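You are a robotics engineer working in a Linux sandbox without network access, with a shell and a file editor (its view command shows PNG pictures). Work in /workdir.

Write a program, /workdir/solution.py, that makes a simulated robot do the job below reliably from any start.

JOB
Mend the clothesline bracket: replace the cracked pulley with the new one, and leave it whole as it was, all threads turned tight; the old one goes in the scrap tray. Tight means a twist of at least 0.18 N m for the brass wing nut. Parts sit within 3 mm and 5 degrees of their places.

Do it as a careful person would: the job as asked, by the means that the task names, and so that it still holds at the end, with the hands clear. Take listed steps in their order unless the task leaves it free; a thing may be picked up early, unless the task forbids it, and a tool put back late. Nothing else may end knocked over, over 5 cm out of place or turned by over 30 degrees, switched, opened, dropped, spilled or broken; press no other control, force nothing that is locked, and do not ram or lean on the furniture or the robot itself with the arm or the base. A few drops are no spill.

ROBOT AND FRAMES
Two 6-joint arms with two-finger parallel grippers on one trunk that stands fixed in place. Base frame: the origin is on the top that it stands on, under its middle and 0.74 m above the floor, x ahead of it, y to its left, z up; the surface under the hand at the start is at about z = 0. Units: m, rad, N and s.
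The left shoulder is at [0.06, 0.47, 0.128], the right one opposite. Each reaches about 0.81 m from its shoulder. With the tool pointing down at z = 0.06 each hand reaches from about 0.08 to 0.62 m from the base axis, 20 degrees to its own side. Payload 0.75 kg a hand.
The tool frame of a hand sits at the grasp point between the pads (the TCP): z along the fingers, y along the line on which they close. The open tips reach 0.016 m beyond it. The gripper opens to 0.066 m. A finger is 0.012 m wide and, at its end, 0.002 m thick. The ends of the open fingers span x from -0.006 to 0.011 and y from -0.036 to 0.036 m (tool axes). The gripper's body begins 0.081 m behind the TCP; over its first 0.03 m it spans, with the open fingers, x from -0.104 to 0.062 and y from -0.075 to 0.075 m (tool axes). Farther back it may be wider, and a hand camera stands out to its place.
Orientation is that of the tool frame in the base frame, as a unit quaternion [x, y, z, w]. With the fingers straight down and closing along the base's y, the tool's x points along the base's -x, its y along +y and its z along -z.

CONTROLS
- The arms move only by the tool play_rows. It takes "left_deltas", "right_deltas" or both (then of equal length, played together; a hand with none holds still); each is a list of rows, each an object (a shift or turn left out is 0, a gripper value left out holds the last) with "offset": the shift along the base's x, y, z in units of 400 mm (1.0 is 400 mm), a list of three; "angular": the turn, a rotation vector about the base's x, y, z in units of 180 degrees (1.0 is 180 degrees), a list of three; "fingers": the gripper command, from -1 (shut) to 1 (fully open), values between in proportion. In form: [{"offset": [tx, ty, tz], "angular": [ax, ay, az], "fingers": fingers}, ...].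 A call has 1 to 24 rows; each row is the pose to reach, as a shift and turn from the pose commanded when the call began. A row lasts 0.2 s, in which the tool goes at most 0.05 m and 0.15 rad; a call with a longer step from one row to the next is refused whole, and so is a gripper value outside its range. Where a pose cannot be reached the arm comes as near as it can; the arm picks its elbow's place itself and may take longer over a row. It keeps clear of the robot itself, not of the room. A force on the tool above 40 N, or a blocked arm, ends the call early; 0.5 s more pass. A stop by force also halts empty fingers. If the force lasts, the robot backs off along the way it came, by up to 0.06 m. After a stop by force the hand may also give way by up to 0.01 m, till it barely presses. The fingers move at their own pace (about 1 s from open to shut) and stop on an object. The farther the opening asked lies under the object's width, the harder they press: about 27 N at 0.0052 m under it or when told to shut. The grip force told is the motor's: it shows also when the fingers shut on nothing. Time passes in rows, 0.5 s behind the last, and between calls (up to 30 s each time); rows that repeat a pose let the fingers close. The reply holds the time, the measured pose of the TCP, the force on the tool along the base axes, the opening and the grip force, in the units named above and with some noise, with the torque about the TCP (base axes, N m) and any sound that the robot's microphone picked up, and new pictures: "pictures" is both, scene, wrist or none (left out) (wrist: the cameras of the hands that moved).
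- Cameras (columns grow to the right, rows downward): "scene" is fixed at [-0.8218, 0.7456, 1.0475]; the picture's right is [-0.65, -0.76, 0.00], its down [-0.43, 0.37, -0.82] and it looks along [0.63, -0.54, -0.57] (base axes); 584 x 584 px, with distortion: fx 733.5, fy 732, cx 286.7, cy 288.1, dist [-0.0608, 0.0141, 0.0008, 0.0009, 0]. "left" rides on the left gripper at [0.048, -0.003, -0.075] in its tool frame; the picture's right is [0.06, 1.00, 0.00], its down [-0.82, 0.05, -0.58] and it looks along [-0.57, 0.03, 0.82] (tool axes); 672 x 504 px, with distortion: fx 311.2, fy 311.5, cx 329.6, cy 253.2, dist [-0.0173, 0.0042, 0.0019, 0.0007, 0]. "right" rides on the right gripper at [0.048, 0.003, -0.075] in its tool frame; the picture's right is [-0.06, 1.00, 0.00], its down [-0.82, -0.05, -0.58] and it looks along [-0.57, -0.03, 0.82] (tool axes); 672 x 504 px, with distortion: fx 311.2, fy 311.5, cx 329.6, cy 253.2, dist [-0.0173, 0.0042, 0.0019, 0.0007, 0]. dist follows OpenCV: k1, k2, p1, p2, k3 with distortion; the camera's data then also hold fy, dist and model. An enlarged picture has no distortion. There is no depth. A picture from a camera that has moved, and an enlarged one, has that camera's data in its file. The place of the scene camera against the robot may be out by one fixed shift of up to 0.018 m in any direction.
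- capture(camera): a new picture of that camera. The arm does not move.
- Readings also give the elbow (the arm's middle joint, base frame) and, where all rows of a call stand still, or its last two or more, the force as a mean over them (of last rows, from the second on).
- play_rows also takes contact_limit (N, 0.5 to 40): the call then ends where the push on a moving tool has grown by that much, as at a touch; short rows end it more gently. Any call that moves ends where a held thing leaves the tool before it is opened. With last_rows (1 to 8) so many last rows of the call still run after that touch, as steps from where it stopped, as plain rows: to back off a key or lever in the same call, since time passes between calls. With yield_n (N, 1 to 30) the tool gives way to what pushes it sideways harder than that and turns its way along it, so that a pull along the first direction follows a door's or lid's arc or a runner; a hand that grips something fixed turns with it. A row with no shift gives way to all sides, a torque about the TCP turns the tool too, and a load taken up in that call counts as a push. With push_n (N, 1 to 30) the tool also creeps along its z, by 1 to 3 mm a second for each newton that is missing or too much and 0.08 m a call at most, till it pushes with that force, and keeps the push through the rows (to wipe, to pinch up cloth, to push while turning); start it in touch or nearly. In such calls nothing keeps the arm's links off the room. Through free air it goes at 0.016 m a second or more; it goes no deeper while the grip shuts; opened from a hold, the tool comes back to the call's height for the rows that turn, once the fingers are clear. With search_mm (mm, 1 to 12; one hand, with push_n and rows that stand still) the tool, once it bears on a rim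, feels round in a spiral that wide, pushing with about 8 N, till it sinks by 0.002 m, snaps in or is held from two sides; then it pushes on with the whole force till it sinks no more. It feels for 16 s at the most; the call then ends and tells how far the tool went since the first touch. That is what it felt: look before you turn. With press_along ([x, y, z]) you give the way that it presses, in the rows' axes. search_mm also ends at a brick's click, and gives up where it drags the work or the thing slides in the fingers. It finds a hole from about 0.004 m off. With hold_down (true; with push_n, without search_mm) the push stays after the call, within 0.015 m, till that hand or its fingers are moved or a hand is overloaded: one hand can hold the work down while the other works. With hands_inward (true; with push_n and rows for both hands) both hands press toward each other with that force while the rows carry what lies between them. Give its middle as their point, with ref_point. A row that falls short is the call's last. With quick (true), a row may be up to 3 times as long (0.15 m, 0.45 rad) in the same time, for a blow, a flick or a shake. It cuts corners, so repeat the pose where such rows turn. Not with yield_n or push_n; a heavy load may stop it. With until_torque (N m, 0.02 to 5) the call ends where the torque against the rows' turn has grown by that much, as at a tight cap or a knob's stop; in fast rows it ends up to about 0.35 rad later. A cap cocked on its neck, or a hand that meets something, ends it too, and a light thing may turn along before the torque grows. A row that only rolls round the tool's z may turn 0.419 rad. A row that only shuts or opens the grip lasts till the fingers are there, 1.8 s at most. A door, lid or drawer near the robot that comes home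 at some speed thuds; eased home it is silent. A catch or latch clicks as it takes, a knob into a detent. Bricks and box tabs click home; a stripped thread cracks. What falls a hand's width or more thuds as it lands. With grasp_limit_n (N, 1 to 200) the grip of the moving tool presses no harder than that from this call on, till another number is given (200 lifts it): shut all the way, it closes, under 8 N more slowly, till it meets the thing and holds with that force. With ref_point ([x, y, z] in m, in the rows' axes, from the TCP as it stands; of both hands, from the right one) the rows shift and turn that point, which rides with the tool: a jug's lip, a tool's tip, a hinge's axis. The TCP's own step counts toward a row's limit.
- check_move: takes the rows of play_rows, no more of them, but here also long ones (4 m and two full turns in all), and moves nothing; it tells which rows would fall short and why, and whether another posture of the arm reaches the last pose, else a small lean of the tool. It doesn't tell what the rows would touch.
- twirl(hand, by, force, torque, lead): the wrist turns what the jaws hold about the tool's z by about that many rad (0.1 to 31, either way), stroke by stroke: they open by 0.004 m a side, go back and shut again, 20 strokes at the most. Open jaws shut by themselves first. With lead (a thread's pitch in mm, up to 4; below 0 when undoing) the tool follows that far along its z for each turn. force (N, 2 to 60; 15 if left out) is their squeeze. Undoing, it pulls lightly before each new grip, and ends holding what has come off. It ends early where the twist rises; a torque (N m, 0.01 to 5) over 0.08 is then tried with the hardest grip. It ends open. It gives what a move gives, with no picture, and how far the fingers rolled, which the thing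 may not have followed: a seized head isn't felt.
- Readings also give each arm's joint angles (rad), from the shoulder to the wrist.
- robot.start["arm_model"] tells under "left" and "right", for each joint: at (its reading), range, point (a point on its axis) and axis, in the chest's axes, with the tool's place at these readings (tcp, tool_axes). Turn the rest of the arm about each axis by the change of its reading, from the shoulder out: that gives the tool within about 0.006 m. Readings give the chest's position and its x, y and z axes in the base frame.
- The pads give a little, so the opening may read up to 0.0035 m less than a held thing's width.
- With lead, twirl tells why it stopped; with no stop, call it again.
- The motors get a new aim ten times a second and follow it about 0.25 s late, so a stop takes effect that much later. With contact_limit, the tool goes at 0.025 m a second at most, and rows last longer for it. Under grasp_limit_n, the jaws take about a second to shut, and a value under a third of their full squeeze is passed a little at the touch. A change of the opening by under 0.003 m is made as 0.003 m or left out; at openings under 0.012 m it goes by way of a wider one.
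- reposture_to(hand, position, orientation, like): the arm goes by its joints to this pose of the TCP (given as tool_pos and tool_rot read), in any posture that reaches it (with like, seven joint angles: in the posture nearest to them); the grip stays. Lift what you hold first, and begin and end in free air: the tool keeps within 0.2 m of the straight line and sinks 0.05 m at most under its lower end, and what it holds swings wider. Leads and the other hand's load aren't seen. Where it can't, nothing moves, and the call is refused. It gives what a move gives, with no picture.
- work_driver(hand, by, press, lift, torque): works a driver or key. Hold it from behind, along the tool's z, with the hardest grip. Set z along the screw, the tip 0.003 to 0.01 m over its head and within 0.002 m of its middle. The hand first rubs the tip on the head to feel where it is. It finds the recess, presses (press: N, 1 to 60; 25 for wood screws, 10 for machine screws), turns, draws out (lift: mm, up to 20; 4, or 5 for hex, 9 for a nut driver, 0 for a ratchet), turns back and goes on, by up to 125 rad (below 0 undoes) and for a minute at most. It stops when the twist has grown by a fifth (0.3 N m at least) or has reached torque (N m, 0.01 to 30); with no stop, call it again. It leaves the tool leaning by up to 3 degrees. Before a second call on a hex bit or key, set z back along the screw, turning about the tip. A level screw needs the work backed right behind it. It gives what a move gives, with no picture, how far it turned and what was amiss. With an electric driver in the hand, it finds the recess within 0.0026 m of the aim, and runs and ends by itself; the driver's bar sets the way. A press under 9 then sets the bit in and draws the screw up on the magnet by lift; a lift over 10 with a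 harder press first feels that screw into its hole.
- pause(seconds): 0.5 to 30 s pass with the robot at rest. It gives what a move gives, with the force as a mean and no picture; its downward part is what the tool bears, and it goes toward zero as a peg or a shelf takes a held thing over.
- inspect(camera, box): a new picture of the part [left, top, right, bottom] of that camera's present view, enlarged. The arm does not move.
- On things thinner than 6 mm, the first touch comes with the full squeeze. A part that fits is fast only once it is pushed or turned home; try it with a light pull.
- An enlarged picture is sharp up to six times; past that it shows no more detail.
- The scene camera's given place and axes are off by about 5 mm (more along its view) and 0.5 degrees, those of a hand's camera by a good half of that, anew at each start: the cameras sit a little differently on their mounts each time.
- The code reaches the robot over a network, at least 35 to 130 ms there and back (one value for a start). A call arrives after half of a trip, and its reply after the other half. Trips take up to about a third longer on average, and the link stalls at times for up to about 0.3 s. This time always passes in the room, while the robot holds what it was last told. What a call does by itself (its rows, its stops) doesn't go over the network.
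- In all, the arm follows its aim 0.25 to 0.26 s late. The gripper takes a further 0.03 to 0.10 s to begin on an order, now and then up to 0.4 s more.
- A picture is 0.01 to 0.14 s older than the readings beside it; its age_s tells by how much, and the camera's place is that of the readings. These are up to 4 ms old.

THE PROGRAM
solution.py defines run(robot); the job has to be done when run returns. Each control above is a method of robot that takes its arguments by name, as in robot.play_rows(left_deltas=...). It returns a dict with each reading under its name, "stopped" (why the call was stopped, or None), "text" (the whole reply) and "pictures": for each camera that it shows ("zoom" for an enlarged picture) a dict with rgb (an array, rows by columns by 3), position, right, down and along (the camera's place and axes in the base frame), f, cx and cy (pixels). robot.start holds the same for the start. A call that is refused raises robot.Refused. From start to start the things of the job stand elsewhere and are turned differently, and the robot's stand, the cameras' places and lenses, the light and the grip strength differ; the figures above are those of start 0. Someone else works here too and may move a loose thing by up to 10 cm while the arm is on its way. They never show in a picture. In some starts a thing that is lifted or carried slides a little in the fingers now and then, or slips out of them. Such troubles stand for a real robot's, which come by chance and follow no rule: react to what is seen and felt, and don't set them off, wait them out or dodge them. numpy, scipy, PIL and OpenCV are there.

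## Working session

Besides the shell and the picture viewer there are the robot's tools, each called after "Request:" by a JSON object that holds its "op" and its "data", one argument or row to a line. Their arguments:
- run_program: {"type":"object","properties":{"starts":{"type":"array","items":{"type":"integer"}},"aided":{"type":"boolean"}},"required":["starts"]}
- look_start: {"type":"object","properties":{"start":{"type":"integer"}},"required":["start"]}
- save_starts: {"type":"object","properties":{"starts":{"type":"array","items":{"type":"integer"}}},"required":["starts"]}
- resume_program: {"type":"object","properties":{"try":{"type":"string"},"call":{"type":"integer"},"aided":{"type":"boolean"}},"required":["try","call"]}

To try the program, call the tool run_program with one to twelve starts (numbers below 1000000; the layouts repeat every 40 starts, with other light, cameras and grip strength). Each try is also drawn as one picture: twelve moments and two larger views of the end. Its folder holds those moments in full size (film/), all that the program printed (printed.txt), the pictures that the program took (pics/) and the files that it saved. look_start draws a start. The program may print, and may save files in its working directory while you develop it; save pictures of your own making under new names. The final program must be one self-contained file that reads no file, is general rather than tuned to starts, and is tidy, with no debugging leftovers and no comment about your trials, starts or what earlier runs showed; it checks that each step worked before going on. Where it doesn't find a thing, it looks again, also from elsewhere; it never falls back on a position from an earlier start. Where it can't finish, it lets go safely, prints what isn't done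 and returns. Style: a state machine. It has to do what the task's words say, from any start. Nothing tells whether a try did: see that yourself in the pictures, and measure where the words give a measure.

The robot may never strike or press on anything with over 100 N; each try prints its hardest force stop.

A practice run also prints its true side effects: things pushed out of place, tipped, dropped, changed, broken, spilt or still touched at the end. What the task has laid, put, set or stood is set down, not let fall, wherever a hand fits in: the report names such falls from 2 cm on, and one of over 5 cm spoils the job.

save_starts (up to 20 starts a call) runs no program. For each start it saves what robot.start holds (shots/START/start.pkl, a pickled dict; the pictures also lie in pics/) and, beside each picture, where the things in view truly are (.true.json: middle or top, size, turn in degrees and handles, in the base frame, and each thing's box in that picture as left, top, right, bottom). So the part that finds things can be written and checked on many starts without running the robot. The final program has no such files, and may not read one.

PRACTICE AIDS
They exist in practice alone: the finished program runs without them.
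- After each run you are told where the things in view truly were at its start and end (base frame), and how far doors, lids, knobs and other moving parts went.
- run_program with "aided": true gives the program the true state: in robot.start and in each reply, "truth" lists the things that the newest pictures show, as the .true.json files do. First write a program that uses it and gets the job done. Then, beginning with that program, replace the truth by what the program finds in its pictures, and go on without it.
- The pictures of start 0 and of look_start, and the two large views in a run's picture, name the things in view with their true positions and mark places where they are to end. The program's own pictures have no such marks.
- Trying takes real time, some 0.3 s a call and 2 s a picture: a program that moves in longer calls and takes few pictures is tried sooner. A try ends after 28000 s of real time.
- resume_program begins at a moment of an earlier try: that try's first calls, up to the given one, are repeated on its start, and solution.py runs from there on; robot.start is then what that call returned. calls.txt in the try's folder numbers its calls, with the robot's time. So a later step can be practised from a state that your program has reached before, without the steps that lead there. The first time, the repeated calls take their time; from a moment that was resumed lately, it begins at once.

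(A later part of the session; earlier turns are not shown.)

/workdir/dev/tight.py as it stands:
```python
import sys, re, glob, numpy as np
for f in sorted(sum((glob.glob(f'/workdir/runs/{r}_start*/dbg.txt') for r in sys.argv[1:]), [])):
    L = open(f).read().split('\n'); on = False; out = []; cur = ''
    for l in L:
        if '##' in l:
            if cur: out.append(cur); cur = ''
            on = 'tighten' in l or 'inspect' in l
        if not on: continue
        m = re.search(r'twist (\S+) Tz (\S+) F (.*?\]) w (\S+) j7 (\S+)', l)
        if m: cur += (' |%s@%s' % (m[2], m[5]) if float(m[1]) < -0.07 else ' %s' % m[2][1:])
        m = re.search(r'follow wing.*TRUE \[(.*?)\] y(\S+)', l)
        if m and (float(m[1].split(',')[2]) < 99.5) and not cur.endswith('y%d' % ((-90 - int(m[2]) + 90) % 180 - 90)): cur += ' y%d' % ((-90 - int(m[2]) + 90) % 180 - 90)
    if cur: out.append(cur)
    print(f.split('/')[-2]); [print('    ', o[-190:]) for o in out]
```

```bash
cd /workdir/dev; python3 tight.py 050 | tail -40; ls /workdir/runs | tail -14
```

```text
050_start351
     8 |0.14@2.68 |0.12@2.68 |0.15@2.67 |0.09@2.68 |0.12@2.67 |0.08@2.68 |0.14@2.68 |0.14@2.68 |0.16@2.68 |0.18@2.68 |-0.14@0.34 .27 .31 .32 .3 .34 .39 .43 .43 .44 .56 |-0.06@0.72 .31 .31 .49 .56
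      |0.08@2.84 |0.11@2.85 |0.1@2.85 |0.14@2.85 |0.12@2.86 |0.09@2.85 |0.08@2.85 |0.12@2.85 |0.11@2.86 |0.08@2.85 |0.14@2.85 |0.11@2.85 |-0.17@0.72 .24 .3 .32 .32 .34 .38 .34 .42 .47 .55
050_start353
      |0.16@2.41 |0.15@2.41 |0.15@2.41 |0.1@2.41 |0.13@2.41 |0.14@2.41 |0.16@2.41 |0.12@2.41 |0.14@2.41 |0.11@2.41 |0.17@2.42 |0.14@2.41 |-0.12@0.08 .21 .32 .25 .33 .37 .38 .41 .49 .53
      |0.11@2.64 |0.12@2.65 |0.13@2.65 |0.14@2.65 |0.1@2.65 |0.1@2.65 |0.09@2.65 |0.13@2.65 |0.11@2.64 |0.13@2.64 |0.15@2.64 |0.15@2.65 |-0.14@0.27 .27 .27 .27 .33 .32 .36 .45 .45 .51 .58
050_start355
      |0.14@2.40 |0.1@2.41 |0.09@2.40 |0.14@2.41 |0.14@2.40 |0.11@2.41 |0.1@2.41 |0.1@2.41 |0.12@2.40 |0.12@2.40 |0.14@2.41 |0.14@2.41 |-0.13@0.06 .16 .28 .3 .35 .41 .41 .5 .47
      |0.12@2.65 |0.11@2.65 |0.06@2.65 |0.09@2.66 |0.1@2.65 |0.07@2.65 |0.12@2.65 |0.11@2.65 |0.06@2.65 |0.14@2.65 |0.09@2.65 |0.12@2.65 |-0.13@0.24 .25 .29 .27 .33 .33 .36 .37 .42 .47 .55
050_start356
      |0.11@2.64 |0.12@2.64 |0.13@2.63 |0.16@2.63 |0.1@2.64 |0.11@2.63 |0.1@2.63 |0.07@2.63 |0.11@2.64 |0.09@2.64 |0.1@2.64 |0.11@2.63 |-0.2@0.55 .28 .27 .31 .32 .34 .37 .38 .42 .48 .52
      |0.06@2.81 |0.06@2.81 |0.08@2.81 |0.07@2.81 |0.08@2.81 |0.06@2.81 |0.09@2.81 |0.07@2.81 |0.06@2.80 |0.06@2.81 |0.11@2.81 |0.1@2.81 |-0.16@0.37 .22 .25 .28 .31 .3 .34 .37 .38 .42 .57
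050_start357
      |0.08@2.36 |0.11@2.36 |0.14@2.35 |0.08@2.35 |0.13@2.36 |0.11@2.36 |0.12@2.36 |0.09@2.35 |0.1@2.36 |0.14@2.36 |0.09@2.36 |0.12@2.36 |-0.09@0.17 .29 .37 .39 .43 .45 .53
     9@0.27 |0.11@0.26 |0.09@0.26 |0.1@0.25 |0.09@0.26 |0.09@0.26 |0.12@0.26 |0.07@0.26 |0.12@0.26 |0.1@0.26 |0.09@0.25 |0.14@0.25 |-0.19@0.18 .26 |-0.21@0.23 |-0.13@-2.75 .32 .32 .33 .43 .48 .51
050_start361
      |0.1@2.74 |0.13@2.75 |0.14@2.75 |0.09@2.75 |0.08@2.75 |0.11@2.74 |0.12@2.73 |0.13@2.75 |0.07@2.74 |0.11@2.74 |0.08@2.75 |0.11@2.75 |-0.03@0.72 .32 .31 .3 .37 .46 .47 .51
      |0.09@2.77 |0.12@2.76 |0.09@2.77 |0.12@2.77 |0.11@2.76 |0.07@2.77 |0.08@2.77 |0.1@2.75 |0.07@2.76 |0.1@2.76 |0.08@2.76 |0.11@2.77 |-0.15@0.84 .24 .26 .33 .31 .33 .35 .43 .47 .5
050_start362
      |0.14@2.88 |0.16@2.88 |0.15@2.88 |0.1@2.88 |0.15@2.88 |0.07@2.88 |0.13@2.88 |0.17@2.89 |0.09@2.89 |0.15@2.88 |0.13@2.88 |0.12@2.88 |-0.1@0.70 .27 .3 .37 .33 .39 .29 .48 .56
      |0.08@0.30 |0.13@0.29 |0.09@0.29 |0.1@0.29 |0.13@0.29 |0.1@0.28 |0.14@0.29 |0.12@0.28 |0.13@0.29 |0.15@0.28 |0.13@0.29 |0.14@0.29 |0.22@0.28 |-0.13@-2.61 .27 .3 .29 .38 .35 .45 .45 .52 .59
050_start365
      |0.08@2.70 |0.12@2.70 |0.12@2.70 |0.11@2.70 |0.17@2.70 |0.14@2.70 |0.11@2.69 |0.13@2.69 |0.14@2.69 |0.09@2.70 |0.1@2.70 |0.13@2.69 |-0.15@0.34 .25 .33 .3 .32 .34 .36 .4 .42 .5 .54
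      |0.07@2.86 |0.12@2.87 |0.08@2.86 |0.13@2.86 |0.1@2.85 |0.14@2.86 |0.11@2.86 |0.13@2.86 |0.11@2.86 |0.11@2.86 |0.09@2.86 |0.09@2.86 |-0.24@0.42 .21 .3 .29 .31 .3 .36 .37 .42 .45 .48 .55
050_start367
      |0.14@2.65 |0.09@2.64 |0.11@2.64 |0.14@2.64 |0.13@2.64 |0.11@2.64 |0.12@2.64 |0.1@2.65 |0.13@2.64 |0.13@2.64 |0.12@2.65 |0.13@2.64 |-0.13@0.32 .28 .31 .33 .38 .35 .38 .44 .48 .54
      |0.11@2.82 |0.08@2.83 |0.13@2.83 |0.12@2.83 |0.14@2.83 |0.13@2.83 |0.12@2.82 |0.14@2.83 |0.12@2.83 |0.09@2.83 |0.11@2.83 |0.1@2.82 |-0.06@0.78 .32 .28 .31 .34 .39 .38 .41 .49 .57
050_start368
      |0.1@2.70 |0.12@2.69 |0.11@2.69 |0.09@2.68 |0.11@2.70 |0.1@2.69 |0.08@2.70 |0.1@2.69 |0.09@2.69 |0.12@2.69 |0.07@2.70 |0.12@2.70 |-0.14@0.62 .22 .29 .24 .32 .32 .42 .41 .47 .52
     07@2.85 |0.1@2.85 |0.09@2.84 |0.07@2.84 |0.11@2.85 |0.11@2.85 |0.12@2.84 |0.08@2.85 |0.05@2.84 |0.08@2.84 |0.1@2.85 |0.08@2.85 |-0.15@2.73 .19 .24 |-0.12@-0.29 .21 .25 .27 .35 .21 .4 .43 .49
050_start376
      |0.17@2.70 |0.13@2.69 |0.13@2.69 |0.1@2.70 |0.1@2.70 |0.1@2.70 |0.09@2.69 |0.12@2.70 |0.09@2.69 |0.08@2.70 |0.09@2.68 |0.08@2.70 |-0.12@0.35 .25 .3 .2 .29 .32 .26 .36 .41 .5
      |0.12@2.88 |0.1@2.87 |0.12@2.87 |0.12@2.87 |0.09@2.87 |0.12@2.87 |0.11@2.87 |0.06@2.87 |0.12@2.87 |0.1@2.87 |0.13@2.87 |0.16@2.87 |-0.14@0.47 .26 .27 .31 .38 .4 .42 .44 .53
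050_start382
     .36 |0.15@-0.35 |0.09@-0.36 |0.11@-0.35 |0.13@-0.36 |0.13@-0.36 |0.1@-0.36 |0.17@-0.36 |0.1@-0.37 |0.08@-0.36 |0.14@-0.35 |-0.17@2.12 .2 .25 .29 .33 .3 .39 .37 .43 .49 |-0.09@1.73 .3 .47 .53
      |0.12@2.84 |0.1@2.84 |0.12@2.84 |0.16@2.83 |0.09@2.84 |0.1@2.84 |0.09@2.84 |0.13@2.84 |0.13@2.84 |0.09@2.84 |0.1@2.84 |0.15@2.83 |-0.17@0.62 .29 .31 .32 .39 .37 .44 .47 .53
049_start28
049_start8
050_start351
050_start353
050_start355
050_start356
050_start357
050_start361
050_start362
050_start365
050_start367
050_start368
050_start376
050_start382
```

```bash
cd /workdir/dev; cat src/60_job.py
```

```text
# ---------------------------------------------------------------- the job

class Job:
    """The state machine.  Each state is a method that returns the next state."""

    # Where a hand looks from, at a height that clears everything: x, distance to its own side, yaw, lean.
    LOOKOUTS = [(0.34, 0.2, 0, 0), (0.27, 0.17, 0, 0), (0.19, 0.17, 0, 0), (0.11, 0.17, 0, 0),
                (0.06, 0.2, 1.57, 0), (0.06, 0.2, 3.07, 0), (0.03, 0.2, 3.07, -0.3)]
    HIGH = 0.3
    FIRM, TIGHT = 0.25, 0.36        # twists above the free-running reading: the least and the aim (0.18 N m is asked for)

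    def __init__(self, robot):
        self.faults = (Trouble, robot.Refused, np.linalg.LinAlgError, cv2.error)
        self.arms = [Arm(robot, 'left'), Arm(robot, 'right')]
        self.room = Room(self.arms)
        self.plan = Planner(self.room)
        self.thing = None           # what the present state works on
        self.troubles, self.misses, self.retaken = Counter(), Counter(), set()
        self.idle_twist = {arm: [] for arm in self.arms}
        self.tray_drawn = self.checked = False

    def run(self):
        state = self.survey
        for _ in range(200):
            try:
                state = state()
            except self.faults as trouble:
                print(f'{state.__name__}: {trouble}')
                self.troubles[state.__name__, self.thing] += 1
                state = self.recover if max(self.troubles.values()) <= 8 else None
            if state is None:
                break
        self.finish()

    # ---- states

    def survey(self):
        """Align the cameras, then find the bracket, the tray, the new pulley and the free table."""
        room, views = self.room, []
        for arm in self.arms:
            arm.play(arm.line(arm.aim, arm.must_reach(self.home(arm), None), 0.04), 0.066)
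        for arm in self.arms:
            shots = [arm.capture()]
            shift = -0.03 * self.troubles['survey', None]
            for x, y, yaw, lean in self.LOOKOUTS + [(0.15, 0.25, 1.57, 0), (0.25, 0.4, 0, 0)]:
                pose = hand_down(x + shift * (x > 0.1), y * arm.outward, self.HIGH, -yaw * arm.outward, lean)
                arm.play(arm.line(arm.aim, arm.must_reach(pose, None), 0.04))
                if len(shots) <= len(self.LOOKOUTS):
                    shots.append(arm.capture())
            arm.gains = white_balance(shots[:5])
            arm.align_camera(shots)
            views += [arm.view(shot) for shot in shots]
        if room.bracket is None and not room.find_bracket(views):
            raise Trouble('the bracket is not in sight')
        for thing in (room.tray, room.new):
            room.search(views, thing)
        room.map_table(views)
        return self.decide

    def decide(self):
        """Choose the next step from where the things are."""
        room = self.room
        to_swap = room.old.place == 'seat' or room.new.place != 'seat'
        lost = room.old if self.troubles['find', room.old] >= 2 else None       # the bracket can be mended without it
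        steps = [(self.find, thing, thing.place is None and thing is not lost) for thing in reversed(room.things)]
        steps += [(self.lay_aside, thing, thing.place == 'astray') for thing in room.nuts]
        steps += [(self.unscrew, nut, nut.place == 'seat' and (to_swap or room.bar.place != 'seat')) for nut in room.nuts]
        steps += [(self.lay_aside, thing, thing.place == 'astray') for thing in (room.new, room.old, room.bar)]
        steps += [(self.lay_aside, room.bar, to_swap and room.bar.place == 'seat'),
                  (self.scrap, room.old, room.old.place not in ('tray', None)),
                  (self.mount, room.new, room.new.place != 'seat'),
                  (self.mount, room.bar, room.bar.place != 'seat')]
        steps += [(self.mount, nut, nut.place != 'seat') for nut in room.nuts]
        steps += [(self.tighten, nut, not nut.tight) for nut in room.nuts]
        for state, self.thing, due in steps + [(self.inspect, None, not self.checked)]:
            if due:
                print(state.__name__, self.thing.name if self.thing else '')
                return state
        return None

    def find(self):
        """Look round for a thing that is not where it was, nearest places first, and then at it from close by."""
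        room, thing = self.room, self.thing
        fallen = thing.pose is not None and thing is not room.tray
        last = room.bracket if thing.pose is None else thing.pose
        points = [(x, y) for x in (-0.04, 0.07, 0.18, 0.29, 0.37) for y in np.arange(-0.36, 0.37, 0.18)]
        for point in [last[:2, 3]] + sorted(points, key=lambda point: apart(at(*point), last)):
            view = self.look_at(at(*point), 0.2 + 0.02 * (self.troubles['find', thing] % 3))
            if view and (room.search([view], thing, fallen) or thing.pose is not None and room.follow(view, thing)):
                room.classify(thing)
                view = self.look_at(thing.pose, thing.pose[2, 3] + 0.1)
                if not view or room.search([view], thing, fallen) or room.follow(view, thing):
                    room.classify(thing)
                    return self.decide
                thing.pose, thing.place = last, None
        raise Trouble(f'the {thing.name} is not in sight')

    def unscrew(self):
        nut = self.thing
        work = self.begin_strokes(nut)
        arm = work.arm
        for stroke in range(40):
            self.grip_nut(work, nut, 1)
            nut.tight, before = False, arm.pose
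            arm.twist(nut.pose[:3, 3], np.pi / 2 - self.phase(work), 0.0005)
            nut.pose = nut.pose @ at(yaw=yaw_from(before, arm.pose))
            if (stroke >= 12 or self.room.offset(nut)[2] > 0.004) and self.comes_off(arm):
                self.lift(arm, nut, UP, 0.03)
                self.set_aside(arm, nut)
                return self.decide
            arm.fingers(NUT.opening)
        raise Trouble('the wing nut does not come off')

    def lay_aside(self):
        arm = self.pick(self.thing, [])
        if arm:
            self.set_aside(arm, self.thing)
        return self.decide

    def scrap(self):
        """Put the cracked pulley in the tray."""
        room, old = self.room, self.thing
        if self.plan.headroom(room.tray.pose) < 0.008 and not self.tray_drawn and self.troubles['free_tray', room.tray] < 2:
            self.thing = room.tray
            return self.free_tray
        arm = self.pick(old, self.plan.tray_spots())
        for _ in range(4 if arm else 0):
            move = self.plan.put(arm, old, old.in_hand, self.plan.tray_spots())
            if move is NO_MOVE or move.cost > 40:
                self.set_aside(arm, old, self.arms)
                break
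            before = room.tray.pose
            self.travel(arm, shifted(move.pose, UP * (HOVER + 0.02)))
            view = self.look(arm)
            if not room.follow(view, room.tray) and not room.search([view], room.tray):
                self.set_aside(arm, old)
                room.tray.place = None
                break
            if apart(before, room.tray.pose) < 0.004 and abs(yaw_from(before, room.tray.pose)) < 0.1:
                self.set_down(arm, old, move.pose @ old.in_hand)
                break
        else:
            if arm:
                raise Trouble('the scrap tray does not stay in its place')
        return self.decide

    def free_tray(self):
        """Draw the tray a little way out from under the bracket."""
        room, tray = self.room, self.thing
        options = []
        for way, length in itertools.product(angles(16), (0.012, 0.02, 0.028, 0.036)):
            shift = length * at(yaw=way)[:3, 0]
            pose = shifted(tray.pose, shift)
            if room.distances(apply(pose, TRAY.points)[None], [tray]).min() > 0.006:
                options.append((length - 3 * min(self.plan.headroom(pose), 0.016), shift))
        for _, shift in sorted(options, key=lambda option: option[0])[:6]:
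            move = min((self.plan.drag(arm, tray, shift) for arm in self.arms), key=lambda move: move.cost)
            if move is not NO_MOVE:
                if self.close_on(move, tray):
                    self.tray_drawn = True
                    move.arm.settle(shifted(move.arm.pose, shift), 0.003)
                    self.release(move.arm, tray, 'table')
                return self.decide
        raise Trouble('the scrap tray cannot be drawn into the open')

    def mount(self):
        """Put the new pulley on its axle, the bar on its studs or a wing nut on its stud."""
        room, thing = self.room, self.thing
        arm = self.pick(thing, self.plan.seats(thing))
        if arm:
            move = self.plan.put(arm, thing, thing.in_hand, self.plan.seats(thing))
            if move is NO_MOVE:
                self.set_aside(arm, thing, self.arms)
            elif thing.kind is NUT and thing.slant > 0.25 and thing not in self.retaken:
                # A wing nut goes on more surely from an upright hand, so it is laid in the open and taken afresh.
                self.retaken.add(thing)
                self.set_aside(arm, thing)
            else:
                self.thread(arm, thing, move.pose, *{room.new: (0.027, 0), room.bar: (0.0245, 0)}.get(thing, (0.0145, 0.0065)))
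                self.release(arm, thing, 'seat')
        return self.decide

    def tighten(self):
        nut, bears = self.thing, False
        work = self.begin_strokes(nut)
        for _ in range(24):
            arm = work.arm
            self.grip_nut(work, nut, -1)
            height, before = self.room.offset(nut)[2], arm.pose
            twist = self.drive(work, nut, 0.004 * (height > 0.0045))
            nut.pose = nut.pose @ at(yaw=yaw_from(before, arm.pose))
            arm.fingers(NUT.opening)
            if twist > (self.FIRM if bears else self.TIGHT):
                arm.rise(0.055)
                nut.tight = True
                return self.decide if height < 0.003 else self.unscrew
            if twist > 0.1 and not bears:
                arm.rise(0.055)
                self.refind(arm, nut)
                work, bears = self.begin_strokes(nut, True) or self.begin_strokes(nut), True
        raise Trouble('the wing nut does not come tight')

    def inspect(self):
        """See once more that everything is where it belongs."""
        room = self.room
        for thing in reversed(room.lying([room.new])):
            view = self.look_at(thing.pose, thing.pose[2, 3] + 0.13)
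            if view and not room.follow(view, thing):
                thing.place = None
            elif view:
                room.classify(thing)
        self.checked = all(thing.place == 'seat' for thing in room.nuts + [room.bar])
        return self.decide

    def recover(self):
        """Get both hands free and clear, and forget the place of the loose thing that gave trouble."""
        for arm in self.arms:
            thing = arm.load
            if thing and arm.width > 0.001:
                self.thing = thing
                if arm.rise(0.03, contact_limit=22):
                    self.set_aside(arm, thing)
                    continue
            if thing:
                thing.pose, thing.place = arm.pose @ thing.in_hand, None
            if arm.pose[2, 3] < 0.15:
                arm.let_go(self.thing.kind.opening if self.thing else 0.066)
                arm.rise(0.05)
            arm.load = None
        if self.thing and self.thing.place in ('table', 'astray'):
            self.thing.place = None
        return self.survey if not self.room.free.any() else self.decide

    def finish(self):
        room = self.room
        for arm in self.arms:
            try:
                if arm.load:
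                    self.set_aside(arm, arm.load)
                if room.free.any():
                    self.travel(arm, self.home(arm))
            except self.faults as trouble:
                print(f'finish: {trouble}')
        undone = [f'the {thing.name} is not in its place' for thing in room.nuts + [room.bar, room.new] if thing.place != 'seat']
        undone += ['a wing nut is not tight' for nut in room.nuts if not nut.tight]
        undone += ['the cracked pulley is not in the scrap tray'] * (room.old.place != 'tray')
        print('Not done: ' + '; '.join(undone) if undone else 'Done: the bracket is mended.')

    # ---- steps that the states share

    def home(self, arm):
        return hand_down(0.25, 0.4 * arm.outward, self.HIGH)

    def travel(self, arm, pose, opening=None):
        """Take the hand to the pose, with the other one out of the way."""
        for other in self.arms:
            if other is not arm and apart(other.pose, self.home(other)) > 0.05:
                self.fly(other, self.home(other), None)
        self.fly(arm, pose, opening)

    def fly(self, arm, pose, opening):
        for stop in self.plan.route(arm, pose):
            if abs(stop - arm.aim).max() > 0.003:
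                arm.play(arm.line(arm.aim, stop, 0.03), opening)
        if opening and abs(arm.width - opening) > 0.002:
            arm.fingers(opening)

    def look(self, arm):
        view = arm.view()
        self.room.align(view)
        self.room.furnish(view)
        return view

    def look_at(self, pose, height):
        """A view from above the pose, or None if no hand gets there."""
        hand = hand_points(0.066)
        options = [Move(0.1 * abs(wrap(yaw)) + 2 * abs(lean) + 0.5 * apart(arm.pose, pose), arm,
                        hand_down(*pose[:2, 3], 0, yaw, lean) @ at(z=-height), UP * 0.1)
                   for arm in self.arms for yaw in angles(8) for lean in (0, -0.4, 0.4)]
        move = self.plan.best(options, lambda move: apply(move.pose, hand), [])
        if move is NO_MOVE:
            return None
        self.travel(move.arm, move.pose, 0.066)
        return self.look(move.arm)

    def refind(self, arm, thing):
        """Look for the thing under the hand.  Gives how far it is from where it was thought to be."""
        room, view = self.room, self.look(arm)
        before = thing.pose
        if thing.kind is NUT and not view.inside(view.pixels(apply(inverse(view.pose), before[:3, 3])), 50):
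            return 0.0
        if not room.follow(view, thing) and (thing.place == 'seat' or not room.search([view], thing, thing is not room.tray)):
            thing.place = None
            raise Trouble(f'the {thing.name} is not where it was')
        return apart(before, thing.pose) + 0.02 * np.linalg.norm(gap(before, thing.pose)[3:])

    def close_on(self, move, thing):
        """Bring the fingers round the thing by sight and shut them.  Gives False if it has moved."""
        arm = move.arm
        grasp = inverse(thing.pose) @ move.pose
        self.travel(arm, shifted(move.pose, move.way * HOVER), thing.kind.opening)
        if self.refind(arm, thing) > 0.008:
            return False
        for height in (thing.kind.height + 0.008, 0, 0, 0):
            arm.settle(shifted(thing.pose @ grasp, move.way * height), 0.002 if height else 0.0012)
            if self.refind(arm, thing) > 0.008:
                arm.shift(move.way * 0.05)
                return False
            if np.linalg.norm(gap(thing.pose @ grasp, arm.pose)[:3]) < 0.002 or arm.force[2] > 8 and not height:
                break
        self.shut(arm, thing)
        return True

    @staticmethod
    def shut(arm, thing):
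        thing.in_hand = inverse(arm.pose) @ thing.pose
        arm.fingers(0.0)
        across = thing.kind.girth and abs(thing.in_hand[1, 0]) > 0.7
        if not -0.0045 < arm.width - (thing.kind.girth[1] if across else thing.kind.width) < 0.003:
            raise Trouble(f'the fingers missed the {thing.name} (opening {arm.width:.4f})')

    def lift(self, arm, thing, way, length):
        arm.load, thing.place = thing, 'hand'
        if not arm.shift(way * length, 0.006, contact_limit=22):
            arm.load = thing.place = None
            raise Trouble(f'the {thing.name} does not come free')
        thing.tight = False
        self.room.measure_hold(arm.view(), thing)

    def watch_load(self, arm):
        """Look at the held thing and at the bracket.  Gives the thing's offset from its seat."""
        view, thing = self.look(arm), arm.load
        if not self.room.measure_hold(view, thing):
            raise Trouble(f'the {thing.name} does not show in the fingers')
        thing.pose = view.tool @ thing.in_hand
        return self.room.offset(thing)

    def pick(self, thing, goals):
        """Pick the thing up, if possible with a hand that can go on to a goal.  Gives that arm or None."""
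        move = self.plan.transfer(thing, goals)
        if move.cost > 5 and self.rake(thing, move.cost + 2):
            return None
        if move is NO_MOVE:
            raise Trouble(f'no hand can get at the {thing.name}')
        self.plan.in_vain.append(move.pose)
        if not self.close_on(move, thing):
            self.misses[thing] += 1
            if self.misses[thing] % 4 == 0:
                raise Trouble(f'the {thing.name} does not stay in its place')
            return None
        self.plan.in_vain.clear()
        self.lift(move.arm, thing, move.way, 0.05)
        return move.arm

    def rake(self, thing, worth):
        """Draw a thing that lies hard by others into the open.  Gives False if that costs more than it is worth."""
        move, shift = self.plan.rake(thing)
        if move.cost >= worth:
            return False
        self.plan.in_vain.append(move.pose)
        arm, before, height = move.arm, thing.pose, self.plan.open_height(move, 0.05)
        start = shifted(move.pose, move.way * height)
        self.travel(arm, shifted(move.pose, move.way * max(height, HOVER)), 0.05)
        arm.settle(start, 0.003)
        if self.refind(arm, thing) < 0.015:
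            arm.fingers(RAKE)
            arm.settle(shifted(start, gap(thing.pose, before)[:3]), 0.002)
            arm.shift(-move.way * height, 0.005, contact_limit=10)
            arm.shift(shift, 0.01, contact_limit=15)
            thing.pose, thing.place = shifted(thing.pose, shift), None
        arm.shift(move.way * 0.05)
        return True

    def set_aside(self, arm, thing, arms=None):
        """Lay the held thing on a free part of the table that the given arms reach, as upright as it will go."""
        lean = np.arctan2(thing.in_hand[2, 1], -thing.in_hand[2, 2])
        stance = resting(thing.kind, at(), np.clip(lean, -LEAN, LEAN) - lean)
        move = self.plan.put(arm, thing, thing.in_hand @ inverse(stance), self.plan.spots(thing, arm.pose, arms or [arm]))
        if move is NO_MOVE:
            raise Trouble(f'there is no room for the {thing.name}')
        goal = move.pose @ thing.in_hand
        self.travel(arm, shifted(move.pose, UP * 0.05))
        self.set_down(arm, thing, goal)

    def set_down(self, arm, thing, goal):
        """Lower the held thing till it, or the fingertips if they stand out below it, meets the table."""
        self.room.measure_hold(self.look(arm), thing)
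        pose = goal @ inverse(thing.in_hand)
        standing_out = max(0.002 - apply(pose, hand_points(arm.width))[:, 2].min(), 0)
        arm.settle(shifted(pose, UP * 0.034), 0.002)
        with contextlib.suppress(Trouble):      # it may land early
            arm.settle(shifted(pose, UP * (0.004 + 1.5 * standing_out)), 0.002)
            arm.shift(-0.008 * UP, 0.003)
        self.release(arm, thing, 'table')

    def thread(self, arm, thing, pose, length, rest):
        """Lower the held thing over a pin of that length, till it is rest above its seat."""
        room, sunk = self.room, min(rest + 0.007, length - 0.004)
        self.travel(arm, shifted(pose, UP * (length + 0.03)))
        self.watch_load(arm)
        yaw = yaw_from(room.seat_of(thing), pose @ thing.in_hand)
        hover = thing.seat @ at(z=length + 0.006, yaw=yaw - wrap(yaw, np.pi) * (thing is room.bar))
        for attempt in range(5):
            for _ in range(4):
                arm.settle(room.bracket @ hover @ inverse(thing.in_hand), 0.0008)
                offset = self.watch_load(arm)
                skew = 0.09 * abs(yaw_from(room.bracket @ hover, thing.pose)) * (thing is room.bar)
                if np.hypot(*offset[:2]) + skew < 0.001:
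                    break
            # Seeking by feel would turn a wing nut in the fingers, so that is steered in by sight first.
            if thing.kind is NUT and attempt < 3:
                offset = self.steer_in(arm, offset, length, rest)
            else:
                for _ in range(2):
                    arm.seek()
                    offset = self.watch_load(arm)
                    if offset[2] < sunk or np.hypot(*offset[:2]) > 0.004:
                        break
            if np.hypot(*offset[:2]) < 0.006 and offset[2] < sunk and tilt_of(thing.pose) < 0.2:
                return
            arm.shift(UP * (length + 0.015 - offset[2]), 0.006)
            if thing.slant > 0.25 and thing is not room.new:
                break
        raise Trouble(f'the {thing.name} does not go on')

    def steer_in(self, arm, offset, length, rest):
        """Rest the held thing lightly on the pin's tip, nudge it to the middle till it sinks, and follow it down."""
        arm.shift(UP * (length - 0.006 - offset[2]), 0.002)
        for _ in range(10):
            offset = self.watch_load(arm)
            aside = np.hypot(*offset[:2])
            if offset[2] < rest + 0.002 or aside > 0.005:
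                break
            if offset[2] < length - 0.002 and aside < 0.0015:
                arm.shift(UP * (rest - offset[2]) / 1.5, 0.002)
            else:
                arm.shift(-offset * [1, 1, 0] * max(1, 0.001 / aside) - 0.0004 * UP)
        return offset

    def release(self, arm, thing, place):
        """Open the fingers, rise, and see where the thing has stayed."""
        arm.relax()
        thing.pose, thing.place = arm.pose @ thing.in_hand, place
        arm.let_go(thing.kind.opening)
        arm.rise(0.055)
        self.refind(arm, thing)
        self.room.classify(thing)

    def begin_strokes(self, nut, last=False):
        """Take a hand over the nut.  Gives the plan of its strokes, or None if there is none for the last one."""
        work = self.plan.strokes(nut, last)
        if work is NO_MOVE:
            if last:
                return None
            raise Trouble('no hand can work the wing nut')
        self.travel(work.arm, shifted(work.pose, UP * HOVER), NUT.opening)
        self.refind(work.arm, nut)
        return work

    @staticmethod
    def phase(work):
        """How far the hand is turned from the middle of its stroke."""
        return yaw_from(work.pose, work.arm.where(work.arm.aim))

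    def grip_nut(self, work, nut, sense):
        """Take the nut by its hub, along its wings, early in a stroke of that sense."""
        arm = work.arm
        for attempt in range(5):
            start = sense * max(wrap(sense * yaw_from(work.pose, nut.pose) + 0.45, np.pi) - 0.45, -np.pi / 2 - 0.08)
            pose = at(*nut.pose[:3, 3]) @ grasp_at(HUB + max(-self.room.offset(nut)[2], 0), yaw_of(work.pose) + np.pi + start)
            error, roll = apply(inverse(arm.pose), pose[:3, 3]), start - self.phase(work)
            if attempt and (abs(error) < [0.0015, 0.002, 0.0015]).all() and abs(roll) < 0.2:
                break
            if abs(roll) > 0.3:
                if error[2] < 0.02:
                    arm.shift(0.028 * UP, 0.03)
                arm.roll(roll)
            arm.settle(shifted(pose, UP * 0.026 * (error[2] > 0.04)))
            self.refind(arm, nut)
        self.shut(arm, nut)

    @staticmethod
    def comes_off(arm):
        """Pull lightly on the held nut.  If its thread still holds it, the hand goes back."""
        start, height = arm.where(arm.aim), arm.pose[2, 3]
        for step in (0.007, 0.004, 0.004, 0.004, 0.004):
            arm.shift(step * UP)
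            if arm.force[2] < -8:
                break
            if arm.pose[2, 3] - height > 0.007:
                return True
        arm.glide(start)
        return False

    def drive(self, work, nut, push):
        """Screw the nut down to the end of the stroke, or till it is tight.  Gives the twist that it bears.

        The hand aims deeper by push while it turns, to start the thread.
        """
        arm, pivot, idle, twists = work.arm, nut.pose[:3, 3], self.idle_twist[work.arm], [0.0, 0.0]
        if push:
            arm.shift(-push * UP)
        while (left := np.pi / 2 + self.phase(work)) > 0.06 and np.mean(twists[-2:]) < self.TIGHT and len(twists) < 50:
            if len(twists) % 16 != 2:
                arm.twist(pivot, -0.06)
            elif arm.twist(pivot, -left, -0.0005 * left / np.pi, until_torque=0.1):
                idle.append(arm.torque[2])
            twists.append(arm.torque[2] - (np.median(idle[-5:]) if idle else 0.15))
        if push:
            arm.shift(push * UP)
        return np.mean(twists[-2:])


def run(robot):
    Job(robot).run()
```

```bash
cd /workdir/runs/050_start368; grep -n '##' dbg.txt | tail -30; echo; L=$(grep -n '## .*tighten' dbg.txt | tail -1 | cut -d: -f1); tail -n +$L dbg.txt | tail -75 | cut -c1-220
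```

```text
19:  36   49.5 ## unscrew wing nut
115: 167  338.6 ## unscrew wing nut
214: 314  663.6 ## lay_aside keeper bar
240: 344  716.0 ## scrap cracked pulley
288: 399  799.8 ## mount new pulley
324: 437  872.7 ## mount keeper bar
338: 453  895.9 ## mount: the keeper bar slipped in the fingers
340: 455  899.1 ## find keeper bar
347: 463  907.5 ## mount keeper bar
361: 480  937.5 ## mount: the keeper bar slipped in the fingers
363: 482  940.9 ## find keeper bar
370: 492  951.5 ## mount keeper bar
408: 525 1013.4 ## mount wing nut
451: 564 1069.6 ## mount wing nut
503: 610 1132.6 ## tighten wing nut
610: 736 1408.1 ## tighten wing nut
740: 905 1802.9 ## inspect 
761: 935 1828.8 ## Done: the bracket is mended.

 841 1664.9    play right 24 {'until_torque': 0.1} [194.7, -18.1, 108.6] F [-1.3, -7.0, -0.1] Tz 0.08 w 0.0126 
 841 1664.9    twist -3.22 Tz 0.08 F [-1.3, -7.0, -0.1] w 0.0126 j7 2.84
 843 1667.1    shift [0.0, 0.0, 28.0] -> [0.0, -0.5, 18.6] F [-1.4, -2.2, -2.7] w 0.0496 True
 847 1680.1    settle 3 [199.6, -6.3, 110.1] y-86 t0.0 [-0.4, -0.5, -1.4] F [-0.6, -2.3, -1.9]
 848 1680.1    align right True ['0.95/199'] [-0.1, -0.3, 0.0] [0.0, 0.0, -0.0]
 848 1680.1   follow wing nut True ['0.91/106', '0.91/106'] [199.7, -8.6, 89.5] y112 t1.7 d [0.0, 0.0, -0.6] tool [1.6, -0.2, 19.3] 
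 850 1689.2    play right 24 {'until_torque': 0.1} [194.8, -17.3, 107.5] F [-2.1, -7.4, 0.5] Tz 0.1 w 0.0126 
 850 1689.2    twist -3.22 Tz 0.1 F [-2.1, -7.4, 0.5] w 0.0126 j7 2.85
 852 1691.4    shift [0.0, 0.0, 28.0] -> [0.5, 1.1, 20.8] F [-2.0, -4.1, -3.1] w 0.0496 True
 854 1697.7    settle 1 [199.6, -6.3, 109.5] y-86 t0.0 [0.1, 0.8, 0.6] F [1.4, 5.0, 0.5]
 855 1697.7    align right True ['0.95/199'] [-0.1, 0.1, 0.0] [-0.0, 0.0, -0.0]
 855 1697.7   follow wing nut True ['0.95/111', '0.95/111'] [199.9, -8.6, 88.9] y-68 t1.9 d [0.1, -0.0, -0.5] tool [3.2, -0.1, 21.1] 
 857 1706.7    play right 24 {'until_torque': 0.1} [194.9, -18.9, 108.7] F [-1.5, -6.2, 0.1] Tz 0.08 w 0.0126 
 857 1706.7    twist -3.22 Tz 0.08 F [-1.5, -6.2, 0.1] w 0.0126 j7 2.85
 859 1708.9    shift [0.0, 0.0, 28.0] -> [-0.4, -0.6, 18.4] F [-0.2, -0.3, -2.1] w 0.0496 True
 863 1721.9    settle 3 [199.7, -6.3, 108.9] y-86 t0.0 [-0.5, -0.2, -3.7] F [0.8, 0.9, -1.3]
 864 1721.9    align right True ['0.94/196'] [0.3, -0.2, 0.1] [0.0, -0.1, 0.0]
 864 1721.9   follow wing nut True ['0.93/112', '0.92/111'] [199.8, -8.6, 88.6] y112 t1.9 d [-0.0, -0.0, -0.3] tool [2.4, -0.4, 16.7] 
 867 1732.5    settle 3 [199.7, -6.4, 108.6] y-86 t0.0 [0.2, 0.8, 1.1] F [0.9, 1.3, 0.8]
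 868 1732.5    align right True ['0.95/197'] [-0.1, 0.0, 0.1] [-0.0, 0.0, 0.1]
 868 1732.5   follow wing nut True ['0.92/108', '0.91/107'] [199.8, -8.6, 88.5] y112 t1.7 d [-0.0, 0.1, -0.1] tool [2.9, 0.2, 21.3] 
 870 1742.5    play right 24 {'until_torque': 0.1} [195.1, -17.9, 108.4] F [-0.7, 0.3, 0.1] Tz -0.15 w 0.0126 ['stopped in row 24 (right hand): the torque grew by the amount asked; the commanded pose is now the measured 
 870 1742.5    twist -3.22 Tz -0.15 F [-0.7, 0.3, 0.1] w 0.0126 j7 2.73
 871 1743.3    twist -0.06 Tz 0.19 F [0.0, -0.9, 0.0] w 0.0126 j7 2.77
 872 1744.1    twist -0.06 Tz 0.24 F [1.4, 0.1, 0.0] w 0.0126 j7 2.83
 874 1747.3    rise in tool axes [-3.3, -1.1, -44.0] F [-0.3, 0.5, -3.6]
 875 1747.3    align right True ['0.95/336'] [2.3, 0.8, -0.1] [0.6, -0.6, 0.1]
 875 1747.3   follow wing nut True ['1.00/89', '1.00/89'] [199.8, -8.8, 87.4] y-64 t1.3 d [-0.1, -0.2, -1.1] tool [6.7, 3.4, 66.2] 
 876 1747.3  plan strokes right 4.54 [199.4, -7.1, 108.0] y-53 t-0.0 [0. 0. 1.] 0.0s
 877 1747.3   route right [[199, -10, 270], [199, -7, 270], [199, -7, 183]] 0.7s
 882 1759.6    align right True ['0.97/176'] [-1.6, -1.0, 1.0] [0.3, 0.2, -0.1]
 882 1759.6   follow wing nut True ['0.99/75', '0.99/75'] [199.6, -8.6, 86.9] y-64 t0.2 d [-0.2, 0.2, -0.5] tool [-4.4, -0.2, 90.1] 
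 884 1767.6    settle 2 [198.6, -6.5, 134.0] y-64 t0.0 [0.8, 0.6, 0.4] F [-0.1, 3.4, 0.0]
 885 1767.6    align right True ['0.97/181'] [-0.6, -0.0, -0.4] [-0.4, 0.5, 0.2]
 885 1767.6   follow wing nut True ['0.93/92', '0.93/92'] [200.2, -8.9, 89.1] y-64 t1.4 d [0.6, -0.3, 2.2] tool [2.0, 0.3, 44.9] 
 888 1778.6    settle 3 [199.2, -6.9, 109.1] y-64 t0.0 [0.9, 1.5, 1.6] F [-0.6, 0.4, -0.2]
 889 1778.6    align right True ['0.97/199'] [-0.6, -0.3, -0.2] [-0.0, 0.3, -0.0]
 889 1778.6   follow wing nut True ['0.98/110', '0.98/110'] [200.2, -8.8, 88.8] y-64 t1.3 d [0.0, 0.1, -0.4] tool [2.4, 1.5, 21.8] 
 892 1789.2    settle 3 [199.2, -6.7, 108.8] y-64 t0.0 [-1.4, -1.5, -1.1] F [-0.3, 0.2, -2.4]
 893 1789.2    align right True ['0.97/203'] [0.3, -0.2, 0.2] [-0.0, 0.0, -0.1]
 893 1789.2   follow wing nut True ['0.97/112', '0.97/112'] [200.2, -8.6, 88.5] y-64 t1.6 d [-0.0, 0.2, -0.2] tool [1.6, -1.8, 19.3] 
 895 1793.3    play right 11 {'until_torque': 0.1} [194.4, -14.2, 106.0] F [0.1, 1.4, 2.3] Tz -0.12 w 0.0126 ['stopped in row 5 (right hand): the torque grew by the amount asked; the commanded pose is now the measured on
 895 1793.3    twist -1.38 Tz -0.12 F [0.1, 1.4, 2.3] w 0.0126 j7 -0.29
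 896 1794.1    twist -0.06 Tz 0.21 F [-1.0, -0.2, -0.1] w 0.0126 j7 -0.25
 897 1794.9    twist -0.06 Tz 0.25 F [0.5, -1.1, -0.9] w 0.0126 j7 -0.19
 898 1795.7    twist -0.06 Tz 0.27 F [1.0, -0.8, 0.5] w 0.0126 j7 -0.13
 899 1796.5    twist -0.06 Tz 0.35 F [0.7, -1.7, 0.0] w 0.0129 j7 -0.07
 900 1797.3    twist -0.06 Tz 0.21 F [0.2, -1.8, -0.2] w 0.0129 j7 -0.01
 901 1798.1    twist -0.06 Tz 0.4 F [0.7, -1.0, 1.6] w 0.0129 j7 0.05
 902 1798.9    twist -0.06 Tz 0.43 F [-0.1, 0.0, -0.8] w 0.0129 j7 0.10
 903 1799.7    twist -0.06 Tz 0.49 F [0.6, -0.3, -0.7] w 0.0133 j7 0.16
 905 1802.9    rise in tool axes [-0.2, -0.6, -43.9] F [-0.6, -0.7, -3.2]
 905 1802.9 ## inspect 
 907 1802.9   route right [[201, -8, 240], [250, -400, 300], [250, -400, 300]] 0.5s
 910 1808.2   route left [[250, 400, 301], [239, 202, 131], [239, 202, 131]] 0.3s
 912 1811.0    align left False ['0.00/0'] [0.0, 0.0, 0.0] [0.0, 0.0, 0.0]
 912 1811.0   follow scrap tray True ['0.92/191', '0.92/191', '0.50/106'] [240.5, 200.9, 1.9] y93 t1.7 d [1.7, -0.7, 1.2] tool [-5.3, -6.3, 126.5] 
 914 1811.0   route left [[239, 202, 131], [239, 202, 135], [239, 202, 135]] 0.2s
 916 1812.5    align left False ['0.00/0'] [0.0, 0.0, 0.0] [0.0, 0.0, 0.0]
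 916 1812.5   follow cracked pulley True ['0.97/92', '0.97/92'] [241.6, 204.0, 5.2] y3 t1.2 d [2.1, 1.7, 0.3] tool [-6.0, -2.8, 125.0] 
 918 1812.5   route left [[239, 202, 135], [250, 400, 300], [250, 400, 300]] 0.3s
 920 1815.6   route right [[250, -400, 300], [200, -99, 208], [200, -99, 208]] 0.3s
 922 1818.8    align right True ['0.90/317'] [2.6, 4.2, -3.8] [0.6, -0.4, 0.0]
 922 1818.8   follow keeper bar True ['0.93/179'] [199.6, -99.8, 78.4] y89 t0.6 d [-0.1, -0.2, 0.1] tool [-4.6, 1.4, 126.6] 
 924 1818.8   route right [[196, -97, 205], [140, -69, 201], [140, -69, 201]] 0.2s
 926 1821.8    align right True ['0.89/242'] [-1.9, -3.2, -2.2] [0.2, 0.7, -0.2]
 926 1821.8   follow wing nut True ['0.93/53', '0.83/45'] [201.6, -7.8, 85.3] y-83 t1.1 d [1.6, 1.3, -3.2] tool [-33.3, 8.3, 136.4] 
 928 1821.8   route right [[143, -71, 199], [199, -189, 219], [199, -189, 219]] 0.2s
 930 1824.9    align right True ['0.92/347'] [1.3, 3.7, -0.0] [-0.3, -0.5, 0.0]
 930 1824.9   follow wing nut True ['0.84/53', '0.82/51'] [199.8, -189.8, 85.7] y-144 t0.8 d [0.7, -0.2, -3.3] tool [-0.9, -5.3, 137.1] 
 931 1824.9   route right [[195, -188, 219], [250, -400, 300], [250, -400, 300]] 0.2s
 933 1827.8   route left [[251, 400, 301], [250, 400, 300], [250, 400, 300]] 0.1s
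 935 1828.8   route right [[250, -400, 300], [250, -400, 300], [250, -400, 300]] 0.1s
 935 1828.8 ## Done: the bracket is mended.
 935 1828.8 bracket [199.9, -99.8, 0.0] y89 t0.0 [array([ 0.0487,  0.0261, -0.0332, -0.1201, -0.0287, -0.0168, -0.0002, -0.0016,  0.0009]), array([ 0.0174,  0.0203, -0.0257, -0.0287,  0.0108,  0.003 ,  0.0002,  0.0016,  
```

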